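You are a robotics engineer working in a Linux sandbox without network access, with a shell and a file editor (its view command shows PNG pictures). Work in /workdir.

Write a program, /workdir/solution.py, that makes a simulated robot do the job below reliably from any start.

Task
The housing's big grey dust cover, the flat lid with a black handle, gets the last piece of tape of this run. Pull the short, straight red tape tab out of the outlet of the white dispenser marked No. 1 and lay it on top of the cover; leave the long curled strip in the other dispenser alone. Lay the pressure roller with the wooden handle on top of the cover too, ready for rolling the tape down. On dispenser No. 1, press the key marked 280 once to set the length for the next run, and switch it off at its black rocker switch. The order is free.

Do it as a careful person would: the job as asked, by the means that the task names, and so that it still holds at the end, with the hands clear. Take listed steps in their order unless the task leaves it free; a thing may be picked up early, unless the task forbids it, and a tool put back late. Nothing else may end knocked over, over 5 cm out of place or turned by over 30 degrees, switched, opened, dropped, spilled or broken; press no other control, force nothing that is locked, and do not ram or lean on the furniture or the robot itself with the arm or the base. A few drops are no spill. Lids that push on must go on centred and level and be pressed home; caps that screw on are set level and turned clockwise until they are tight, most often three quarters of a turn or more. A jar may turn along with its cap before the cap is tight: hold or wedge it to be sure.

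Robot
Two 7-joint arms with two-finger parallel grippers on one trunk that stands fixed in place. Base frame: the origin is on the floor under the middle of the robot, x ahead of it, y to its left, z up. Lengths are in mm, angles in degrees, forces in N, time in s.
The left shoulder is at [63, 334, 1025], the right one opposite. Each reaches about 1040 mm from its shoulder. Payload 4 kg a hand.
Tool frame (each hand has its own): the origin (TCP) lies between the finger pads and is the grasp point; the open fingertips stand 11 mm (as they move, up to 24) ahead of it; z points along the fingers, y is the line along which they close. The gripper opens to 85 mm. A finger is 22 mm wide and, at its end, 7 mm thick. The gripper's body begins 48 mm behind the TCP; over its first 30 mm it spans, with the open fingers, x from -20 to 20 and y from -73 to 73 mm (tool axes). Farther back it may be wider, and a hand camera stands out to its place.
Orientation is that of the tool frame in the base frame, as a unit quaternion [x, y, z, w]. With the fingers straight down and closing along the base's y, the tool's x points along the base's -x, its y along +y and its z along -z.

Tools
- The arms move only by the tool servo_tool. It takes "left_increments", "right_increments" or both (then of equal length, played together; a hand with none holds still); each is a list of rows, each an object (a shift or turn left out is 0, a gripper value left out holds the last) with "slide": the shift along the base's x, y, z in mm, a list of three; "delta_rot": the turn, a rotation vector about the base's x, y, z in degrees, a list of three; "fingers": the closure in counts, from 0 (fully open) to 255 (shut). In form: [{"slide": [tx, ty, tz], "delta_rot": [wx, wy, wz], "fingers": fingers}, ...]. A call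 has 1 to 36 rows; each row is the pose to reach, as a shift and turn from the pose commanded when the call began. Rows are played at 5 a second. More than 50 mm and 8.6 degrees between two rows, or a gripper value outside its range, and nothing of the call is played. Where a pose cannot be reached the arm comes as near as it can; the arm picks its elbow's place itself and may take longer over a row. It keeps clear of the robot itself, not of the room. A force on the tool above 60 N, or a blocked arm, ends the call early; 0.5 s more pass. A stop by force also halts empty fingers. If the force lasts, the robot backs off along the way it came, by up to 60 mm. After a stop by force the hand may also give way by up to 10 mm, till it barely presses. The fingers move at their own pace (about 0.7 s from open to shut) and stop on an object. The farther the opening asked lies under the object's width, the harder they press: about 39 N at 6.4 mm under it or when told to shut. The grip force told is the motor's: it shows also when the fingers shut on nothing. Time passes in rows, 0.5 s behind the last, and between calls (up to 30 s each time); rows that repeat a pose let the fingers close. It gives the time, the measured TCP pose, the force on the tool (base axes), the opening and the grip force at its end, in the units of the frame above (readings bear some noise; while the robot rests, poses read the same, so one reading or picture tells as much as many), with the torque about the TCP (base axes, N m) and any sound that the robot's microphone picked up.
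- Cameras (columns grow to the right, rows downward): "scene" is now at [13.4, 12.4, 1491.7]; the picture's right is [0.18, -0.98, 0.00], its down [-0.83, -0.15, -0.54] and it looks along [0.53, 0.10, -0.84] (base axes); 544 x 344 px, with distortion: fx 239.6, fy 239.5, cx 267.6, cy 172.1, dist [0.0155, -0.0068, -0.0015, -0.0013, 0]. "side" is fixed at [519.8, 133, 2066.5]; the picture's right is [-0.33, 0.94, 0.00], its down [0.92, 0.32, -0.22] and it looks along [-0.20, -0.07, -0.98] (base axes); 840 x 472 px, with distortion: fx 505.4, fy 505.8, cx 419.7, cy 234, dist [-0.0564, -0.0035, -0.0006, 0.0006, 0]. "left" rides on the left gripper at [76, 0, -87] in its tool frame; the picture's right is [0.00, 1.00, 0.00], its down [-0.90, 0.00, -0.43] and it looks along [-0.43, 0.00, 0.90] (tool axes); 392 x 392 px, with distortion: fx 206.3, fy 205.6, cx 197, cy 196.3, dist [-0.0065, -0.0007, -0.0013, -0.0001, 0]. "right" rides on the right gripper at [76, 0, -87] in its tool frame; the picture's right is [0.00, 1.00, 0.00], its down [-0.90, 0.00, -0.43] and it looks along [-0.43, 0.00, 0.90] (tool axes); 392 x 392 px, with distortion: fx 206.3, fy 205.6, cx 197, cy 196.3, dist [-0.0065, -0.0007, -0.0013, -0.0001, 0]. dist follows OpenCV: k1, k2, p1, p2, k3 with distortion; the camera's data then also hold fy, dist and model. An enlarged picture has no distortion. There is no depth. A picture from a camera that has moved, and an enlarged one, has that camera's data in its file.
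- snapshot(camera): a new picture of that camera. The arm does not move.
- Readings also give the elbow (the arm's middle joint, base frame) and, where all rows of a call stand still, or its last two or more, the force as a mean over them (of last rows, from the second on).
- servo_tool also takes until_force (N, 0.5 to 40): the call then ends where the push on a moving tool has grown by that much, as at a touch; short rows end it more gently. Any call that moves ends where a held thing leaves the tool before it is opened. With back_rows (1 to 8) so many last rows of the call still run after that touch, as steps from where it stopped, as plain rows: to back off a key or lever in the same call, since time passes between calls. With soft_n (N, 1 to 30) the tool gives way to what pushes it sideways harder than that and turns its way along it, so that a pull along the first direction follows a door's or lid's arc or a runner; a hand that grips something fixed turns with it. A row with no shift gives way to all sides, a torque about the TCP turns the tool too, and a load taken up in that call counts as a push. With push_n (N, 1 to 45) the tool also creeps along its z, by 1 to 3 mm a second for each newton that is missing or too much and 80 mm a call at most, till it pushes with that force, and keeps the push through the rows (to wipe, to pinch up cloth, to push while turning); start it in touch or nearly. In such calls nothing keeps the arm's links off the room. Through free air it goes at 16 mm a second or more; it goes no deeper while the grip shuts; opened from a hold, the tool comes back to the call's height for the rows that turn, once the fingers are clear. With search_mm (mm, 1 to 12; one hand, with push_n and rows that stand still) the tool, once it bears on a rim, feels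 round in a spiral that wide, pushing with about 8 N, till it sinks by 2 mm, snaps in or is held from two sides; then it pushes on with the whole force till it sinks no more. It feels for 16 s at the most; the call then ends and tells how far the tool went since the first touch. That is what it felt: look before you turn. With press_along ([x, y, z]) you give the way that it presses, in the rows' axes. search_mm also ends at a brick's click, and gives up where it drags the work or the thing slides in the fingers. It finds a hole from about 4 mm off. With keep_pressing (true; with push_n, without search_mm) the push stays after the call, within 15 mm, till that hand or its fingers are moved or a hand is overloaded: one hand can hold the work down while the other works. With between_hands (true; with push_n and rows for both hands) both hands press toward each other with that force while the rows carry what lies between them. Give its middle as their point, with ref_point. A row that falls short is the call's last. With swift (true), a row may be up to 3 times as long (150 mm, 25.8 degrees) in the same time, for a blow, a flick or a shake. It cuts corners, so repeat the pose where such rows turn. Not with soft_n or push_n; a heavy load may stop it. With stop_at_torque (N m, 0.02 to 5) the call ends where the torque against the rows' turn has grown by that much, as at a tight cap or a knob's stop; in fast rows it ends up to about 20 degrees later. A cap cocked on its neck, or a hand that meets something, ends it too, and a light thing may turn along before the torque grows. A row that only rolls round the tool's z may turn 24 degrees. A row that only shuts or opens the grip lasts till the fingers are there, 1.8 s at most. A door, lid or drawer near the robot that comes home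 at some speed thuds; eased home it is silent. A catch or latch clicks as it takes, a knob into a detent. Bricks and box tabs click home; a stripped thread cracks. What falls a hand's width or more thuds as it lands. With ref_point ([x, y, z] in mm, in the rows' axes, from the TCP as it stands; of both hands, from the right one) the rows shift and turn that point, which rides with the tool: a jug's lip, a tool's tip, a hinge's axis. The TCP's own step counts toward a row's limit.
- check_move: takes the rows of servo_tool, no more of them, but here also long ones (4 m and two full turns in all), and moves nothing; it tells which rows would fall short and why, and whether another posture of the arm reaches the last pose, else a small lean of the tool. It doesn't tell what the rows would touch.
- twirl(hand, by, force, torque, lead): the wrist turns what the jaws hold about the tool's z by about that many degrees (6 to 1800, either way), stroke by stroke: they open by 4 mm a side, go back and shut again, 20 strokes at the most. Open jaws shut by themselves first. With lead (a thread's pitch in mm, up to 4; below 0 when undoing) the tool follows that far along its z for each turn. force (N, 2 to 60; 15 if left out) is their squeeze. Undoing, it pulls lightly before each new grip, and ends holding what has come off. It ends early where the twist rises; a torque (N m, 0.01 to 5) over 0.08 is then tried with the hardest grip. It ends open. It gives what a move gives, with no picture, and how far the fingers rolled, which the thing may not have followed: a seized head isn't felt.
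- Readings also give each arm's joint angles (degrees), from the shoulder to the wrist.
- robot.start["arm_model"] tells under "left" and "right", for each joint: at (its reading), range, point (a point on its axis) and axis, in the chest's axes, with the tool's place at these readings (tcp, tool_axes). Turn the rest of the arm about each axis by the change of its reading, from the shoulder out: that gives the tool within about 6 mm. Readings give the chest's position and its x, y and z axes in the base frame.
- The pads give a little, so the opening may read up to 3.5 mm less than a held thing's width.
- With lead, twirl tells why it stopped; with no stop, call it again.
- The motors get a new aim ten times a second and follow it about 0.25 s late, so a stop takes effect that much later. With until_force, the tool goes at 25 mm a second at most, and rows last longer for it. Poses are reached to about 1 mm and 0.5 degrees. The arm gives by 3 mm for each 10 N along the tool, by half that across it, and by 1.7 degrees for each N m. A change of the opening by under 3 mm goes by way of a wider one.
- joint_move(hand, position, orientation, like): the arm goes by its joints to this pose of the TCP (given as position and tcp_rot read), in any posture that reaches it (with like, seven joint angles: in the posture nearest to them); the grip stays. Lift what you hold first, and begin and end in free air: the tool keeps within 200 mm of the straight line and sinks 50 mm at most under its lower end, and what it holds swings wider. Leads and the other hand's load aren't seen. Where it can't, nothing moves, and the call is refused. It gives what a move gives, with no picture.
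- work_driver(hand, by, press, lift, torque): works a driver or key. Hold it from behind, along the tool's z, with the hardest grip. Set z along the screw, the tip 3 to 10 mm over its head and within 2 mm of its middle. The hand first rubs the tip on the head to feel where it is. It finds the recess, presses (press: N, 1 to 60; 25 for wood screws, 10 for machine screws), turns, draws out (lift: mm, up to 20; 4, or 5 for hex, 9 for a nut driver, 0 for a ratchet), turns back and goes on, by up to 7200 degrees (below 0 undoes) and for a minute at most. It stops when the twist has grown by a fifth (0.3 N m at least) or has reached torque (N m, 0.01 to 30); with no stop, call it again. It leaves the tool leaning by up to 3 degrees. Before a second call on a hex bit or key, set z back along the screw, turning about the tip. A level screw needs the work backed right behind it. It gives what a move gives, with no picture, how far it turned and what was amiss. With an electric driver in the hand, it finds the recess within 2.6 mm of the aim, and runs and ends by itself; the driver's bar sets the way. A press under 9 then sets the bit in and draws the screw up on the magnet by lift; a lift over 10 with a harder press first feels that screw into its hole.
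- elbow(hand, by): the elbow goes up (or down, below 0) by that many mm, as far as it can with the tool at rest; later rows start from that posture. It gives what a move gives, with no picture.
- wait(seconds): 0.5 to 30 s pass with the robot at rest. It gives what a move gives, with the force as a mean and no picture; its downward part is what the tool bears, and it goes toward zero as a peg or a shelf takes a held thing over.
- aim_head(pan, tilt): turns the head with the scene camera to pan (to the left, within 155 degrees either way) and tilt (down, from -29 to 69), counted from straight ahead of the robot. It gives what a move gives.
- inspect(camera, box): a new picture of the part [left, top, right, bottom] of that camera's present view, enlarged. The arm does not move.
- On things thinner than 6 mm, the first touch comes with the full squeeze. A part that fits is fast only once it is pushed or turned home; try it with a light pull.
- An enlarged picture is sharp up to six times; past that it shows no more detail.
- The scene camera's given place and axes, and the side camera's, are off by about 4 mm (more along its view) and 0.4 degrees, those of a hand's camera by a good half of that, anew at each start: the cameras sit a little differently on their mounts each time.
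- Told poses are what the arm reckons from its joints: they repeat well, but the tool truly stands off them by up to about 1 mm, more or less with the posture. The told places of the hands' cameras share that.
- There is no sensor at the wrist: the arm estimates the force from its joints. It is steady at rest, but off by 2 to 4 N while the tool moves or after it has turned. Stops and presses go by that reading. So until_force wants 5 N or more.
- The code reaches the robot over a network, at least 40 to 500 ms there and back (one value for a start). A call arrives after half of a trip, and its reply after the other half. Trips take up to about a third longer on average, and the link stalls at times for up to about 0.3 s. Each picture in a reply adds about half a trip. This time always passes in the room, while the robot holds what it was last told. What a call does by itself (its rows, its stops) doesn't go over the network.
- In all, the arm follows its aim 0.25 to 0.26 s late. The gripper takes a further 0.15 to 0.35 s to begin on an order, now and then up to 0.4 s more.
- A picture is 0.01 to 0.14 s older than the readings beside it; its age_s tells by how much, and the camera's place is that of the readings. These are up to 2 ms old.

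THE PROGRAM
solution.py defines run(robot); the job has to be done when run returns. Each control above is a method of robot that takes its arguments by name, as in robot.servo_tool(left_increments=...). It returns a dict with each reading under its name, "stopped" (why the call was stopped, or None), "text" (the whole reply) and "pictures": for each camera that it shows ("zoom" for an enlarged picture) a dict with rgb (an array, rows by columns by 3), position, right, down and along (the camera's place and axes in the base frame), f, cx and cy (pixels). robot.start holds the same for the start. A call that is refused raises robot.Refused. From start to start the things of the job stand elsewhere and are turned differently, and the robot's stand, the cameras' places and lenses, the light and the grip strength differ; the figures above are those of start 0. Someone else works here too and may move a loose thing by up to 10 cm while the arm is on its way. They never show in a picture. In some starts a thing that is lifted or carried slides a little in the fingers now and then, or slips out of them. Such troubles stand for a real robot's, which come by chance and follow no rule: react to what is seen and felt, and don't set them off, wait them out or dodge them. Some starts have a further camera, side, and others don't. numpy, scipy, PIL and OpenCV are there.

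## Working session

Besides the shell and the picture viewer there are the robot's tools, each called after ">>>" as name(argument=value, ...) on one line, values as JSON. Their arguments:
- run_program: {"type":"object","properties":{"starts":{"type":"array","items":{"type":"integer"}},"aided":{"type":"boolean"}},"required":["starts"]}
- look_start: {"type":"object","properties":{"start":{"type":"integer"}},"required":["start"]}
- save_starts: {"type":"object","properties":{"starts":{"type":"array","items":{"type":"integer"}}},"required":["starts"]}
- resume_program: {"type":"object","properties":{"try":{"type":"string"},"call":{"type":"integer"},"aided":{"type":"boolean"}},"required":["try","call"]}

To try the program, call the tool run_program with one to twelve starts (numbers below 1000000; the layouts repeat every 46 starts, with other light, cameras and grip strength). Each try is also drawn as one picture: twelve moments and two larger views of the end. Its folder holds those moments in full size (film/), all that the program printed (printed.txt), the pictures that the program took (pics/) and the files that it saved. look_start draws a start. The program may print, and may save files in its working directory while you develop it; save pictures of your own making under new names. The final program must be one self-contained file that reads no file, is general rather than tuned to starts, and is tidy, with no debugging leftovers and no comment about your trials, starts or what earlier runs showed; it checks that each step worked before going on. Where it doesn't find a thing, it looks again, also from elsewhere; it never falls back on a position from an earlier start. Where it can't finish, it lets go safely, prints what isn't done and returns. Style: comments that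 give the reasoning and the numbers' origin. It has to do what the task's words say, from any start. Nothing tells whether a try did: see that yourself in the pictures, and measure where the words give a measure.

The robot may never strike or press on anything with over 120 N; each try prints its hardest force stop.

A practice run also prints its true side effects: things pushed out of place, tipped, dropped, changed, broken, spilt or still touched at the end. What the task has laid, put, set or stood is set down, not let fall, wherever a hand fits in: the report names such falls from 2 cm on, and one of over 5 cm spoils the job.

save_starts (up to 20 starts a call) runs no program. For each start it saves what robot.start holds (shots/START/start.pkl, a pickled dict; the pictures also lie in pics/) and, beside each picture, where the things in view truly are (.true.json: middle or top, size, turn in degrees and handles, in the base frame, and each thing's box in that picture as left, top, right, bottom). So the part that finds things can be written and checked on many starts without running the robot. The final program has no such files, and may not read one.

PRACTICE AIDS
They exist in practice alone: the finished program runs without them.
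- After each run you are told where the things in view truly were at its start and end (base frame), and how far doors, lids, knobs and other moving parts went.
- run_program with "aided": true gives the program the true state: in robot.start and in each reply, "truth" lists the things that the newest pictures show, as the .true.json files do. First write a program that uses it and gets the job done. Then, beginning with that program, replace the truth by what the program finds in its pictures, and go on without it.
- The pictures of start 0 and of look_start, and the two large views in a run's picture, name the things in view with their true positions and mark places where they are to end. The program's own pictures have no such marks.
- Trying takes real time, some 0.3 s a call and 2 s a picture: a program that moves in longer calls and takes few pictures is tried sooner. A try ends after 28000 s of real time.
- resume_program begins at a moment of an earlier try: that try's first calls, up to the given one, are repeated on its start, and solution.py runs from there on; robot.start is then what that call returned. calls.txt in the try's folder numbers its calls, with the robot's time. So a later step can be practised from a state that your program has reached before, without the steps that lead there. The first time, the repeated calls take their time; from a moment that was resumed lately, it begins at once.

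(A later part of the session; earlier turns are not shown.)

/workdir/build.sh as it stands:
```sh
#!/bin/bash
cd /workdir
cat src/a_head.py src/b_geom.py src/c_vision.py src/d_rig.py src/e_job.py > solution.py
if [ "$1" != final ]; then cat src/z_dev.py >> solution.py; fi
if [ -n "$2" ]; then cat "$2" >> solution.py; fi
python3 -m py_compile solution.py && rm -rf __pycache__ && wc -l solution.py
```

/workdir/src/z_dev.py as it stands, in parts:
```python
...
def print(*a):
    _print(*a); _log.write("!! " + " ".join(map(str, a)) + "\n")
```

>>> resume_program(try="031_start36", call=106, aided=true)

```text
start 36: the program ran to its end; ended at 182 s after 1 calls; force stops 0; side effects: none; picture: runs/032_start36/film.png
truly, at the start (base frame, mm): tape tab middle [311.0, -209.0, 859.0], its own corners [[280.0, -203.0, 856.0], [283.0, -223.0, 856.0], [342.0, -215.0, 860.0], [339.0, -195.0, 860.0]], 100% lying open; dust cover middle [476.0, 410.0, 805.0], turned -87.0 degrees; pressure roller middle [432.0, -55.0, 793.0], turned 0.0 degrees; first dispenser short length key middle [425.0, -252.0, 936.0], slid to -0.0 (shut 0.0, open 2.0); first dispenser power switch middle [362.0, -261.0, 939.0], turned to 7.0 degrees (shut -7.0, open 7.0); first dispenser roller knob middle [358.0, -203.0, 946.0], turned to 70.0 degrees (shut -70.0, open 70.0); first dispenser feed key middle [387.0, -257.0, 936.0], slid to -0.0 (shut 0.0, open 2.0); first dispenser tab length key middle [406.0, -255.0, 936.0], slid to -0.0 (shut 0.0, open 2.0); first dispenser long length key middle [444.0, -250.0, 936.0], slid to -0.0 (shut 0.0, open 2.0); second dispenser roller knob middle [376.0, -343.0, 946.0], turned to 70.0 degrees (shut -70.0, open 70.0); first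 dispenser mode switch middle [498.0, -243.0, 939.0], turned to -7.0 degrees (shut -7.0, open 7.0); first dispenser reel hub middle [515.0, -188.0, 910.0], turned to 0.0 degrees (shut 0.0, open 360.0); second dispenser power switch middle [380.0, -401.0, 939.0], turned to 7.0 degrees (shut -7.0, open 7.0); first tape dispenser middle [433.0, -209.0, 857.0], turned -82.0 degrees; second dispenser feed key middle [405.0, -397.0, 936.0], slid to -0.0 (shut 0.0, open 2.0); second dispenser tab length key middle [424.0, -395.0, 936.0], slid to -0.0 (shut 0.0, open 2.0)
truly, at the end (base frame, mm): tape tab middle [387.0, 299.0, 783.0], its own corners [[357.0, 308.0, 783.0], [358.0, 288.0, 783.0], [418.0, 290.0, 783.0], [417.0, 310.0, 783.0]], 100% lying open; dust cover middle [476.0, 410.0, 805.0], turned -87.0 degrees; pressure roller middle [554.0, 223.0, 796.0], turned 39.0 degrees; first dispenser short length key middle [425.0, -252.0, 936.0], slid to -0.0 (shut 0.0, open 2.0); first dispenser power switch middle [362.0, -261.0, 939.0], turned to -7.0 degrees (shut -7.0, open 7.0); second dispenser power switch middle [380.0, -401.0, 939.0], turned to 7.0 degrees (shut -7.0, open 7.0); second dispenser roller knob middle [376.0, -343.0, 946.0], turned to 70.0 degrees (shut -70.0, open 70.0); second dispenser feed key middle [405.0, -397.0, 936.0], slid to -0.0 (shut 0.0, open 2.0); second dispenser tab length key middle [424.0, -395.0, 936.0], slid to -0.0 (shut 0.0, open 2.0); second dispenser short length key middle [443.0, -392.0, 936.0], slid to -0.0 (shut 0.0, open 2.0); second dispenser long length key middle [462.0, -390.0, 936.0], slid to -0.0 (shut 0.0, open 2.0); first dispenser feed key middle [387.0, -257.0, 936.0], slid to -0.0 (shut 0.0, open 2.0);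 first dispenser tab length key middle [406.0, -255.0, 936.0], slid to -0.0 (shut 0.0, open 2.0); second dispenser mode switch middle [516.0, -383.0, 939.0], turned to -7.0 degrees (shut -7.0, open 7.0); first dispenser long length key middle [444.0, -250.0, 936.0], slid to -0.0 (shut 0.0, open 2.0); first dispenser roller knob middle [358.0, -203.0, 946.0], turned to 70.0 degrees (shut -70.0, open 70.0)
truly, parts that move: first dispenser short length key slides from 0 (shut) to 2 (open) mm: -0 at the start, -0 to -0 on the way, -0 at the end; first dispenser power switch turns from -7 (shut) to 7 (open) degrees: 7 at the start, -7 to 7 on the way, -7 at the end; first dispenser roller knob turns from -70 (shut) to 70 (open) degrees: 70 at the start, 70 to 70 on the way, 70 at the end; first dispenser feed key slides from 0 (shut) to 2 (open) mm: -0 at the start, -0 to -0 on the way, -0 at the end; first dispenser tab length key slides from 0 (shut) to 2 (open) mm: -0 at the start, -0 to -0 on the way, -0 at the end; first dispenser long length key slides from 0 (shut) to 2 (open) mm: -0 at the start, -0 to -0 on the way, -0 at the end; second dispenser roller knob turns from -70 (shut) to 70 (open) degrees: 70 at the start, 70 to 70 on the way, 70 at the end; first dispenser mode switch turns from -7 (shut) to 7 (open) degrees: -7 at the start, -7 to -7 on the way, -7 at the end
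{'clock': 182.1, 'left_position': [347.8, 306.6, 1050.2], 'left_tcp_rot': [-0.612, 0.641, -0.381, -0.263], 'left_contact_force': [0.0, -1.7, -0.5], 'left_wrist_torque': [0.27, -0.05, 0.03], 'left_finger_gap': 0.0, 'left_grip_force': 29.4, 'left_joint angles': [-57.0, 14.7, -17.4, 116.9, 138.7, -84.9, -30.8], 'left_elbow': [112.0, 421.1, 1431.9]}
{'name': 'pressure roller', 'centre': [554.0, 223.0, 796.0], 'size': [172.0, 49.0, 26.0], 'yaw': 39.0, 'tilt': 0, 'foot_top_z': [783.0, 810.0]}
```

>>> resume_program(try="031_start36", call=104, aided=true)

```text
start 36: the program ran to its end; ended at 179 s after 1 calls; force stops 0; side effects: none; picture: runs/033_start36/film.png
truly, at the start (base frame, mm): tape tab middle [311.0, -209.0, 859.0], its own corners [[280.0, -203.0, 856.0], [283.0, -223.0, 856.0], [342.0, -215.0, 860.0], [339.0, -195.0, 860.0]], 100% lying open; dust cover middle [476.0, 410.0, 805.0], turned -87.0 degrees; pressure roller middle [432.0, -55.0, 793.0], turned 0.0 degrees; first dispenser short length key middle [425.0, -252.0, 936.0], slid to -0.0 (shut 0.0, open 2.0); first dispenser power switch middle [362.0, -261.0, 939.0], turned to 7.0 degrees (shut -7.0, open 7.0); first dispenser roller knob middle [358.0, -203.0, 946.0], turned to 70.0 degrees (shut -70.0, open 70.0); first dispenser feed key middle [387.0, -257.0, 936.0], slid to -0.0 (shut 0.0, open 2.0); first dispenser tab length key middle [406.0, -255.0, 936.0], slid to -0.0 (shut 0.0, open 2.0); first dispenser long length key middle [444.0, -250.0, 936.0], slid to -0.0 (shut 0.0, open 2.0); second dispenser roller knob middle [376.0, -343.0, 946.0], turned to 70.0 degrees (shut -70.0, open 70.0); first dispenser mode switch middle [498.0, -243.0, 939.0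], turned to -7.0 degrees (shut -7.0, open 7.0); first dispenser reel hub middle [515.0, -188.0, 910.0], turned to 0.0 degrees (shut 0.0, open 360.0); second dispenser power switch middle [380.0, -401.0, 939.0], turned to 7.0 degrees (shut -7.0, open 7.0); first tape dispenser middle [433.0, -209.0, 857.0], turned -82.0 degrees; second dispenser feed key middle [405.0, -397.0, 936.0], slid to -0.0 (shut 0.0, open 2.0); second dispenser tab length key middle [424.0, -395.0, 936.0], slid to -0.0 (shut 0.0, open 2.0)
truly, at the end (base frame, mm): tape tab middle [387.0, 299.0, 783.0], its own corners [[357.0, 308.0, 783.0], [358.0, 288.0, 783.0], [418.0, 290.0, 783.0], [417.0, 310.0, 783.0]], 100% lying open; dust cover middle [476.0, 410.0, 805.0], turned -87.0 degrees; pressure roller middle [554.0, 223.0, 796.0], turned 39.0 degrees; first dispenser short length key middle [425.0, -252.0, 936.0], slid to -0.0 (shut 0.0, open 2.0); first dispenser power switch middle [362.0, -261.0, 939.0], turned to -7.0 degrees (shut -7.0, open 7.0); second dispenser power switch middle [380.0, -401.0, 939.0], turned to 7.0 degrees (shut -7.0, open 7.0); second dispenser roller knob middle [376.0, -343.0, 946.0], turned to 70.0 degrees (shut -70.0, open 70.0); second dispenser feed key middle [405.0, -397.0, 936.0], slid to -0.0 (shut 0.0, open 2.0); pressure roller wheel middle [617.0, 274.0, 800.0], turned to 318.5 degrees (shut 0.0, open 360.0); second dispenser tab length key middle [424.0, -395.0, 936.0], slid to -0.0 (shut 0.0, open 2.0); second dispenser short length key middle [443.0, -392.0, 936.0], slid to -0.0 (shut 0.0, open 2.0); second dispenser long length key middle [462.0, -390.0, 936.0], slid to -0.0 (shut 0.0, open 2.0); first dispenser feed key middle [387.0, -257.0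, 936.0], slid to -0.0 (shut 0.0, open 2.0); first dispenser tab length key middle [406.0, -255.0, 936.0], slid to -0.0 (shut 0.0, open 2.0); second dispenser mode switch middle [516.0, -383.0, 939.0], turned to -7.0 degrees (shut -7.0, open 7.0); first dispenser long length key middle [444.0, -250.0, 936.0], slid to -0.0 (shut 0.0, open 2.0)
truly, parts that move: first dispenser short length key slides from 0 (shut) to 2 (open) mm: -0 at the start, -0 to -0 on the way, -0 at the end; first dispenser power switch turns from -7 (shut) to 7 (open) degrees: 7 at the start, -7 to 7 on the way, -7 at the end; first dispenser roller knob turns from -70 (shut) to 70 (open) degrees: 70 at the start, 70 to 70 on the way, 70 at the end; first dispenser feed key slides from 0 (shut) to 2 (open) mm: -0 at the start, -0 to -0 on the way, -0 at the end; first dispenser tab length key slides from 0 (shut) to 2 (open) mm: -0 at the start, -0 to -0 on the way, -0 at the end; first dispenser long length key slides from 0 (shut) to 2 (open) mm: -0 at the start, -0 to -0 on the way, -0 at the end; second dispenser roller knob turns from -70 (shut) to 70 (open) degrees: 70 at the start, 70 to 70 on the way, 70 at the end; first dispenser mode switch turns from -7 (shut) to 7 (open) degrees: -7 at the start, -7 to -7 on the way, -7 at the end
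{'clock': 179.3, 'left_position': [348.5, 307.0, 879.9], 'left_tcp_rot': [-0.61, 0.642, -0.384, -0.262], 'left_contact_force': [0.0, -3.5, 1.9], 'left_wrist_torque': [0.55, 0.02, 0.06], 'left_finger_gap': 45.3, 'left_grip_force': 0.1, 'left_joint angles': [-54.6, 38.8, -16.1, 127.1, 136.2, -57.4, -9.6], 'left_elbow': [208.0, 547.1, 1353.9]}
{'name': 'pressure roller', 'centre': [554.0, 223.0, 796.0], 'size': [172.0, 49.0, 26.0], 'yaw': 39.0, 'tilt': 0, 'foot_top_z': [783.0, 810.0]}
{'name': 'pressure roller wheel', 'centre': [617.0, 274.0, 800.0], 'moves': 'turns', 'axis': [-0.63, 0.78, 0.0], 'pivot': [617.0, 274.0, 800.0], 'now': 318.5, 'shut_open': [0.0, 360.0]}
```

>>> resume_program(try="031_start36", call=105, aided=true)

```text
start 36: the program ran to its end; ended at 181 s after 1 calls; force stops 0; side effects: none; picture: runs/034_start36/film.png
truly, at the start (base frame, mm): tape tab middle [311.0, -209.0, 859.0], its own corners [[280.0, -203.0, 856.0], [283.0, -223.0, 856.0], [342.0, -215.0, 860.0], [339.0, -195.0, 860.0]], 100% lying open; dust cover middle [476.0, 410.0, 805.0], turned -87.0 degrees; pressure roller middle [432.0, -55.0, 793.0], turned 0.0 degrees; first dispenser short length key middle [425.0, -252.0, 936.0], slid to -0.0 (shut 0.0, open 2.0); first dispenser power switch middle [362.0, -261.0, 939.0], turned to 7.0 degrees (shut -7.0, open 7.0); first dispenser roller knob middle [358.0, -203.0, 946.0], turned to 70.0 degrees (shut -70.0, open 70.0); first dispenser feed key middle [387.0, -257.0, 936.0], slid to -0.0 (shut 0.0, open 2.0); first dispenser tab length key middle [406.0, -255.0, 936.0], slid to -0.0 (shut 0.0, open 2.0); first dispenser long length key middle [444.0, -250.0, 936.0], slid to -0.0 (shut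 0.0, open 2.0); second dispenser roller knob middle [376.0, -343.0, 946.0], turned to 70.0 degrees (shut -70.0, open 70.0); first dispenser mode switch middle [498.0, -243.0, 939.0], turned to -7.0 degrees (shut -7.0, open 7.0); first dispenser reel hub middle [515.0, -188.0, 910.0], turned to 0.0 degrees (shut 0.0, open 360.0); second dispenser power switch middle [380.0, -401.0, 939.0], turned to 7.0 degrees (shut -7.0, open 7.0); first tape dispenser middle [433.0, -209.0, 857.0], turned -82.0 degrees; second dispenser feed key middle [405.0, -397.0, 936.0], slid to -0.0 (shut 0.0, open 2.0); second dispenser tab length key middle [424.0, -395.0, 936.0], slid to -0.0 (shut 0.0, open 2.0)
truly, at the end (base frame, mm): tape tab middle [387.0, 299.0, 783.0], its own corners [[357.0, 308.0, 783.0], [358.0, 288.0, 783.0], [418.0, 290.0, 783.0], [417.0, 310.0, 783.0]], 100% lying open; dust cover middle [476.0, 410.0, 805.0], turned -87.0 degrees; pressure roller middle [554.0, 223.0, 796.0], turned 39.0 degrees; first dispenser short length key middle [425.0, -252.0, 936.0], slid to -0.0 (shut 0.0, open 2.0); first dispenser power switch middle [362.0, -261.0, 939.0], turned to -7.0 degrees (shut -7.0, open 7.0); second dispenser power switch middle [380.0, -401.0, 939.0], turned to 7.0 degrees (shut -7.0, open 7.0); second dispenser roller knob middle [376.0, -343.0, 946.0], turned to 70.0 degrees (shut -70.0, open 70.0); second dispenser feed key middle [405.0, -397.0, 936.0], slid to -0.0 (shut 0.0, open 2.0); pressure roller wheel middle [617.0, 274.0, 800.0], turned to 318.5 degrees (shut 0.0, open 360.0); second dispenser tab length key middle [424.0, -395.0, 936.0], slid to -0.0 (shut 0.0, open 2.0); second dispenser short length key middle [443.0, -392.0, 936.0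], slid to -0.0 (shut 0.0, open 2.0); second dispenser long length key middle [462.0, -390.0, 936.0], slid to -0.0 (shut 0.0, open 2.0); first dispenser feed key middle [387.0, -257.0, 936.0], slid to -0.0 (shut 0.0, open 2.0); first dispenser tab length key middle [406.0, -255.0, 936.0], slid to -0.0 (shut 0.0, open 2.0); second dispenser mode switch middle [516.0, -383.0, 939.0], turned to -7.0 degrees (shut -7.0, open 7.0); first dispenser long length key middle [444.0, -250.0, 936.0], slid to -0.0 (shut 0.0, open 2.0)
truly, parts that move: first dispenser short length key slides from 0 (shut) to 2 (open) mm: -0 at the start, -0 to -0 on the way, -0 at the end; first dispenser power switch turns from -7 (shut) to 7 (open) degrees: 7 at the start, -7 to 7 on the way, -7 at the end; first dispenser roller knob turns from -70 (shut) to 70 (open) degrees: 70 at the start, 70 to 70 on the way, 70 at the end; first dispenser feed key slides from 0 (shut) to 2 (open) mm: -0 at the start, -0 to -0 on the way, -0 at the end; first dispenser tab length key slides from 0 (shut) to 2 (open) mm: -0 at the start, -0 to -0 on the way, -0 at the end; first dispenser long length key slides from 0 (shut) to 2 (open) mm: -0 at the start, -0 to -0 on the way, -0 at the end; second dispenser roller knob turns from -70 (shut) to 70 (open) degrees: 70 at the start, 70 to 70 on the way, 70 at the end; first dispenser mode switch turns from -7 (shut) to 7 (open) degrees: -7 at the start, -7 to -7 on the way, -7 at the end
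{'clock': 180.7, 'left_position': [348.4, 307.0, 880.0], 'left_tcp_rot': [-0.611, 0.64, -0.383, -0.264], 'left_contact_force': [1.1, -1.5, 0.5], 'left_mean force': [1.0, -2.0, 0.76], 'left_wrist_torque': [0.44, -0.03, -0.07], 'left_finger_gap': 0.0, 'left_grip_force': 29.4, 'left_joint angles': [-54.5, 39.0, -16.0, 126.9, 136.3, -57.6, -9.9], 'left_elbow': [207.9, 548.2, 1352.9]}
{'name': 'pressure roller', 'centre': [554.0, 223.0, 796.0], 'size': [172.0, 49.0, 26.0], 'yaw': 39.0, 'tilt': 0, 'foot_top_z': [783.0, 810.0]}
{'name': 'pressure roller wheel', 'centre': [617.0, 274.0, 800.0], 'moves': 'turns', 'axis': [-0.63, 0.78, 0.0], 'pivot': [617.0, 274.0, 800.0], 'now': 318.5, 'shut_open': [0.0, 360.0]}
```

```bash
cd /workdir && cat > solution.py <<'EOF'
import numpy as np
def show(robot, tag, r0):
    r = robot.snapshot(camera="scene")
    t = [t for t in r.get("truth", []) if t["name"] == "pressure roller"]
    print(tag, r0.get("clock"), r0.get("left_position"), r0.get("left_contact_force"), r0.get("left_finger_gap"), t and (t[0]["centre"], t[0]["yaw"]))
def run(robot):
    r = robot.start
    show(robot, "start", r)
    for gap in (10, 20, 30, 45):
        r = robot.servo_tool(left_increments=[{"fingers": round(255 * (1 - gap / 85))}])
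        show(robot, gap, r)
    u = np.array([np.cos(np.radians(3)), np.sin(np.radians(3)), 0])
    for k in range(5):
        r = robot.servo_tool(left_increments=[{"slide": (-5 * u).tolist()}])
        show(robot, "back", r)
    for k in range(7):
        r = robot.servo_tool(left_increments=[{"slide": [0, 0, 5]}, {"slide": [0, 0, 10]}])
        show(robot, "up", r)
EOF
```

```text
(no output)
```

>>> resume_program(try="031_start36", call=99, aided=true)

```text
start 36: the program ran to its end; ended at 187 s after 33 calls; force stops 0; side effects: none; picture: runs/035_start36/film.png
truly, at the start (base frame, mm): tape tab middle [311.0, -209.0, 859.0], its own corners [[280.0, -203.0, 856.0], [283.0, -223.0, 856.0], [342.0, -215.0, 860.0], [339.0, -195.0, 860.0]], 100% lying open; dust cover middle [476.0, 410.0, 805.0], turned -87.0 degrees; pressure roller middle [432.0, -55.0, 793.0], turned 0.0 degrees; first dispenser short length key middle [425.0, -252.0, 936.0], slid to -0.0 (shut 0.0, open 2.0); first dispenser power switch middle [362.0, -261.0, 939.0], turned to 7.0 degrees (shut -7.0, open 7.0); first dispenser roller knob middle [358.0, -203.0, 946.0], turned to 70.0 degrees (shut -70.0, open 70.0); first dispenser feed key middle [387.0, -257.0, 936.0], slid to -0.0 (shut 0.0, open 2.0); first dispenser tab length key middle [406.0, -255.0, 936.0], slid to -0.0 (shut 0.0, open 2.0); first dispenser long length key middle [444.0, -250.0, 936.0], slid to -0.0 (shut 0.0, open 2.0); second dispenser roller knob middle [376.0, -343.0, 946.0], turned to 70.0 degrees (shut -70.0, open 70.0); first dispenser mode switch middle [498.0, -243.0, 939.0], turned to -7.0 degrees (shut -7.0, open 7.0); first dispenser reel hub middle [515.0, -188.0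, 910.0], turned to 0.0 degrees (shut 0.0, open 360.0); second dispenser power switch middle [380.0, -401.0, 939.0], turned to 7.0 degrees (shut -7.0, open 7.0); first tape dispenser middle [433.0, -209.0, 857.0], turned -82.0 degrees; second dispenser feed key middle [405.0, -397.0, 936.0], slid to -0.0 (shut 0.0, open 2.0); second dispenser tab length key middle [424.0, -395.0, 936.0], slid to -0.0 (shut 0.0, open 2.0)
truly, at the end (base frame, mm): tape tab middle [387.0, 299.0, 783.0], its own corners [[357.0, 308.0, 783.0], [358.0, 288.0, 783.0], [418.0, 290.0, 783.0], [417.0, 310.0, 783.0]], 100% lying open; dust cover middle [476.0, 410.0, 805.0], turned -87.0 degrees; pressure roller middle [555.0, 223.0, 796.0], turned 40.0 degrees; first dispenser short length key middle [425.0, -252.0, 936.0], slid to -0.0 (shut 0.0, open 2.0); first dispenser power switch middle [362.0, -261.0, 939.0], turned to -7.0 degrees (shut -7.0, open 7.0); second dispenser power switch middle [380.0, -401.0, 939.0], turned to 7.0 degrees (shut -7.0, open 7.0); second dispenser roller knob middle [376.0, -343.0, 946.0], turned to 70.0 degrees (shut -70.0, open 70.0); second dispenser feed key middle [405.0, -397.0, 936.0], slid to -0.0 (shut 0.0, open 2.0); pressure roller wheel middle [616.0, 274.0, 800.0], turned to 317.9 degrees (shut 0.0, open 360.0); second dispenser tab length key middle [424.0, -395.0, 936.0], slid to -0.0 (shut 0.0, open 2.0); second dispenser short length key middle [443.0, -392.0, 936.0], slid to -0.0 (shut 0.0, open 2.0); second dispenser long length key middle [462.0, -390.0, 936.0], slid to -0.0 (shut 0.0, open 2.0); first dispenser feed key middle [387.0, -257.0, 936.0], slid to -0.0 (shut 0.0, open 2.0); first dispenser tab length key middle [406.0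, -255.0, 936.0], slid to -0.0 (shut 0.0, open 2.0); second dispenser mode switch middle [516.0, -383.0, 939.0], turned to -7.0 degrees (shut -7.0, open 7.0); first dispenser long length key middle [444.0, -250.0, 936.0], slid to -0.0 (shut 0.0, open 2.0)
truly, parts that move: first dispenser short length key slides from 0 (shut) to 2 (open) mm: -0 at the start, -0 to -0 on the way, -0 at the end; first dispenser power switch turns from -7 (shut) to 7 (open) degrees: 7 at the start, -7 to 7 on the way, -7 at the end; first dispenser roller knob turns from -70 (shut) to 70 (open) degrees: 70 at the start, 70 to 70 on the way, 70 at the end; first dispenser feed key slides from 0 (shut) to 2 (open) mm: -0 at the start, -0 to -0 on the way, -0 at the end; first dispenser tab length key slides from 0 (shut) to 2 (open) mm: -0 at the start, -0 to -0 on the way, -0 at the end; first dispenser long length key slides from 0 (shut) to 2 (open) mm: -0 at the start, -0 to -0 on the way, -0 at the end; second dispenser roller knob turns from -70 (shut) to 70 (open) degrees: 70 at the start, 70 to 70 on the way, 70 at the end; first dispenser mode switch turns from -7 (shut) to 7 (open) degrees: -7 at the start, -7 to -7 on the way, -7 at the end
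start 169.7 [374.3, 308.1, 809.8] [0.6, -2.5, 1.6] 1.2 ([467.0, 183.0, 796.0], 29.0)
10 170.9 [373.3, 308.0, 809.6] [-0.3, -1.2, -0.4] 10.3 ([525.0, 209.0, 796.0], 35.0)
20 172.2 [373.4, 308.0, 809.6] [-0.1, -1.1, 0.2] 20.0 ([555.0, 223.0, 796.0], 40.0)
30 173.5 [373.4, 308.0, 809.6] [0.0, -1.1, 0.6] 29.9 ([555.0, 223.0, 796.0], 40.0)
45 174.9 [373.4, 308.0, 809.6] [-0.5, -0.8, 0.8] 45.3 ([555.0, 223.0, 796.0], 40.0)
back 175.8 [369.5, 308.3, 809.4] [-0.3, -1.8, 1.4] 45.3 ([555.0, 223.0, 796.0], 40.0)
back 176.7 [363.2, 307.6, 809.5] [-0.1, -0.4, 0.5] 45.3 ([555.0, 223.0, 796.0], 40.0)
back 177.6 [358.6, 307.2, 809.3] [1.2, -1.1, 0.4] 45.3 ([555.0, 223.0, 796.0], 40.0)
back 178.4 [353.6, 306.8, 809.4] [-0.1, -1.0, 1.1] 45.3 ([555.0, 223.0, 796.0], 40.0)
back 179.3 [348.2, 306.5, 809.4] [0.2, -3.1, 2.2] 45.3 ([555.0, 223.0, 796.0], 40.0)
up 180.4 [348.7, 306.7, 819.2] [-0.3, -0.8, -0.1] 45.3 ([555.0, 223.0, 796.0], 40.0)
up 181.4 [348.4, 306.8, 829.8] [0.2, -1.7, -1.2] 45.3 ([555.0, 223.0, 796.0], 40.0)
up 182.5 [348.4, 306.7, 839.6] [-0.6, -0.7, 0.8] 45.3 ([555.0, 223.0, 796.0], 40.0)
up 183.6 [348.1, 306.5, 849.4] [-0.2, -0.9, -0.1] 45.3 ([555.0, 223.0, 796.0], 40.0)
up 184.7 [348.7, 306.5, 859.6] [-0.6, -2.0, -0.3] 45.3 ([555.0, 223.0, 796.0], 40.0)
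up 185.7 [348.6, 306.3, 869.6] [0.5, -1.0, 0.1] 45.3 ([555.0, 223.0, 796.0], 40.0)
up 186.8 [348.3, 306.4, 879.4] [0.8, -2.0, 0.1] 45.3 ([555.0, 223.0, 796.0], 40.0)
```

```bash
cd /workdir && ./build.sh final && cmp solution.py tmp/solution_v3.py && cmp solution.py runs/031_start36/solution.py && echo same
```

```text
1076 solution.py
same
```

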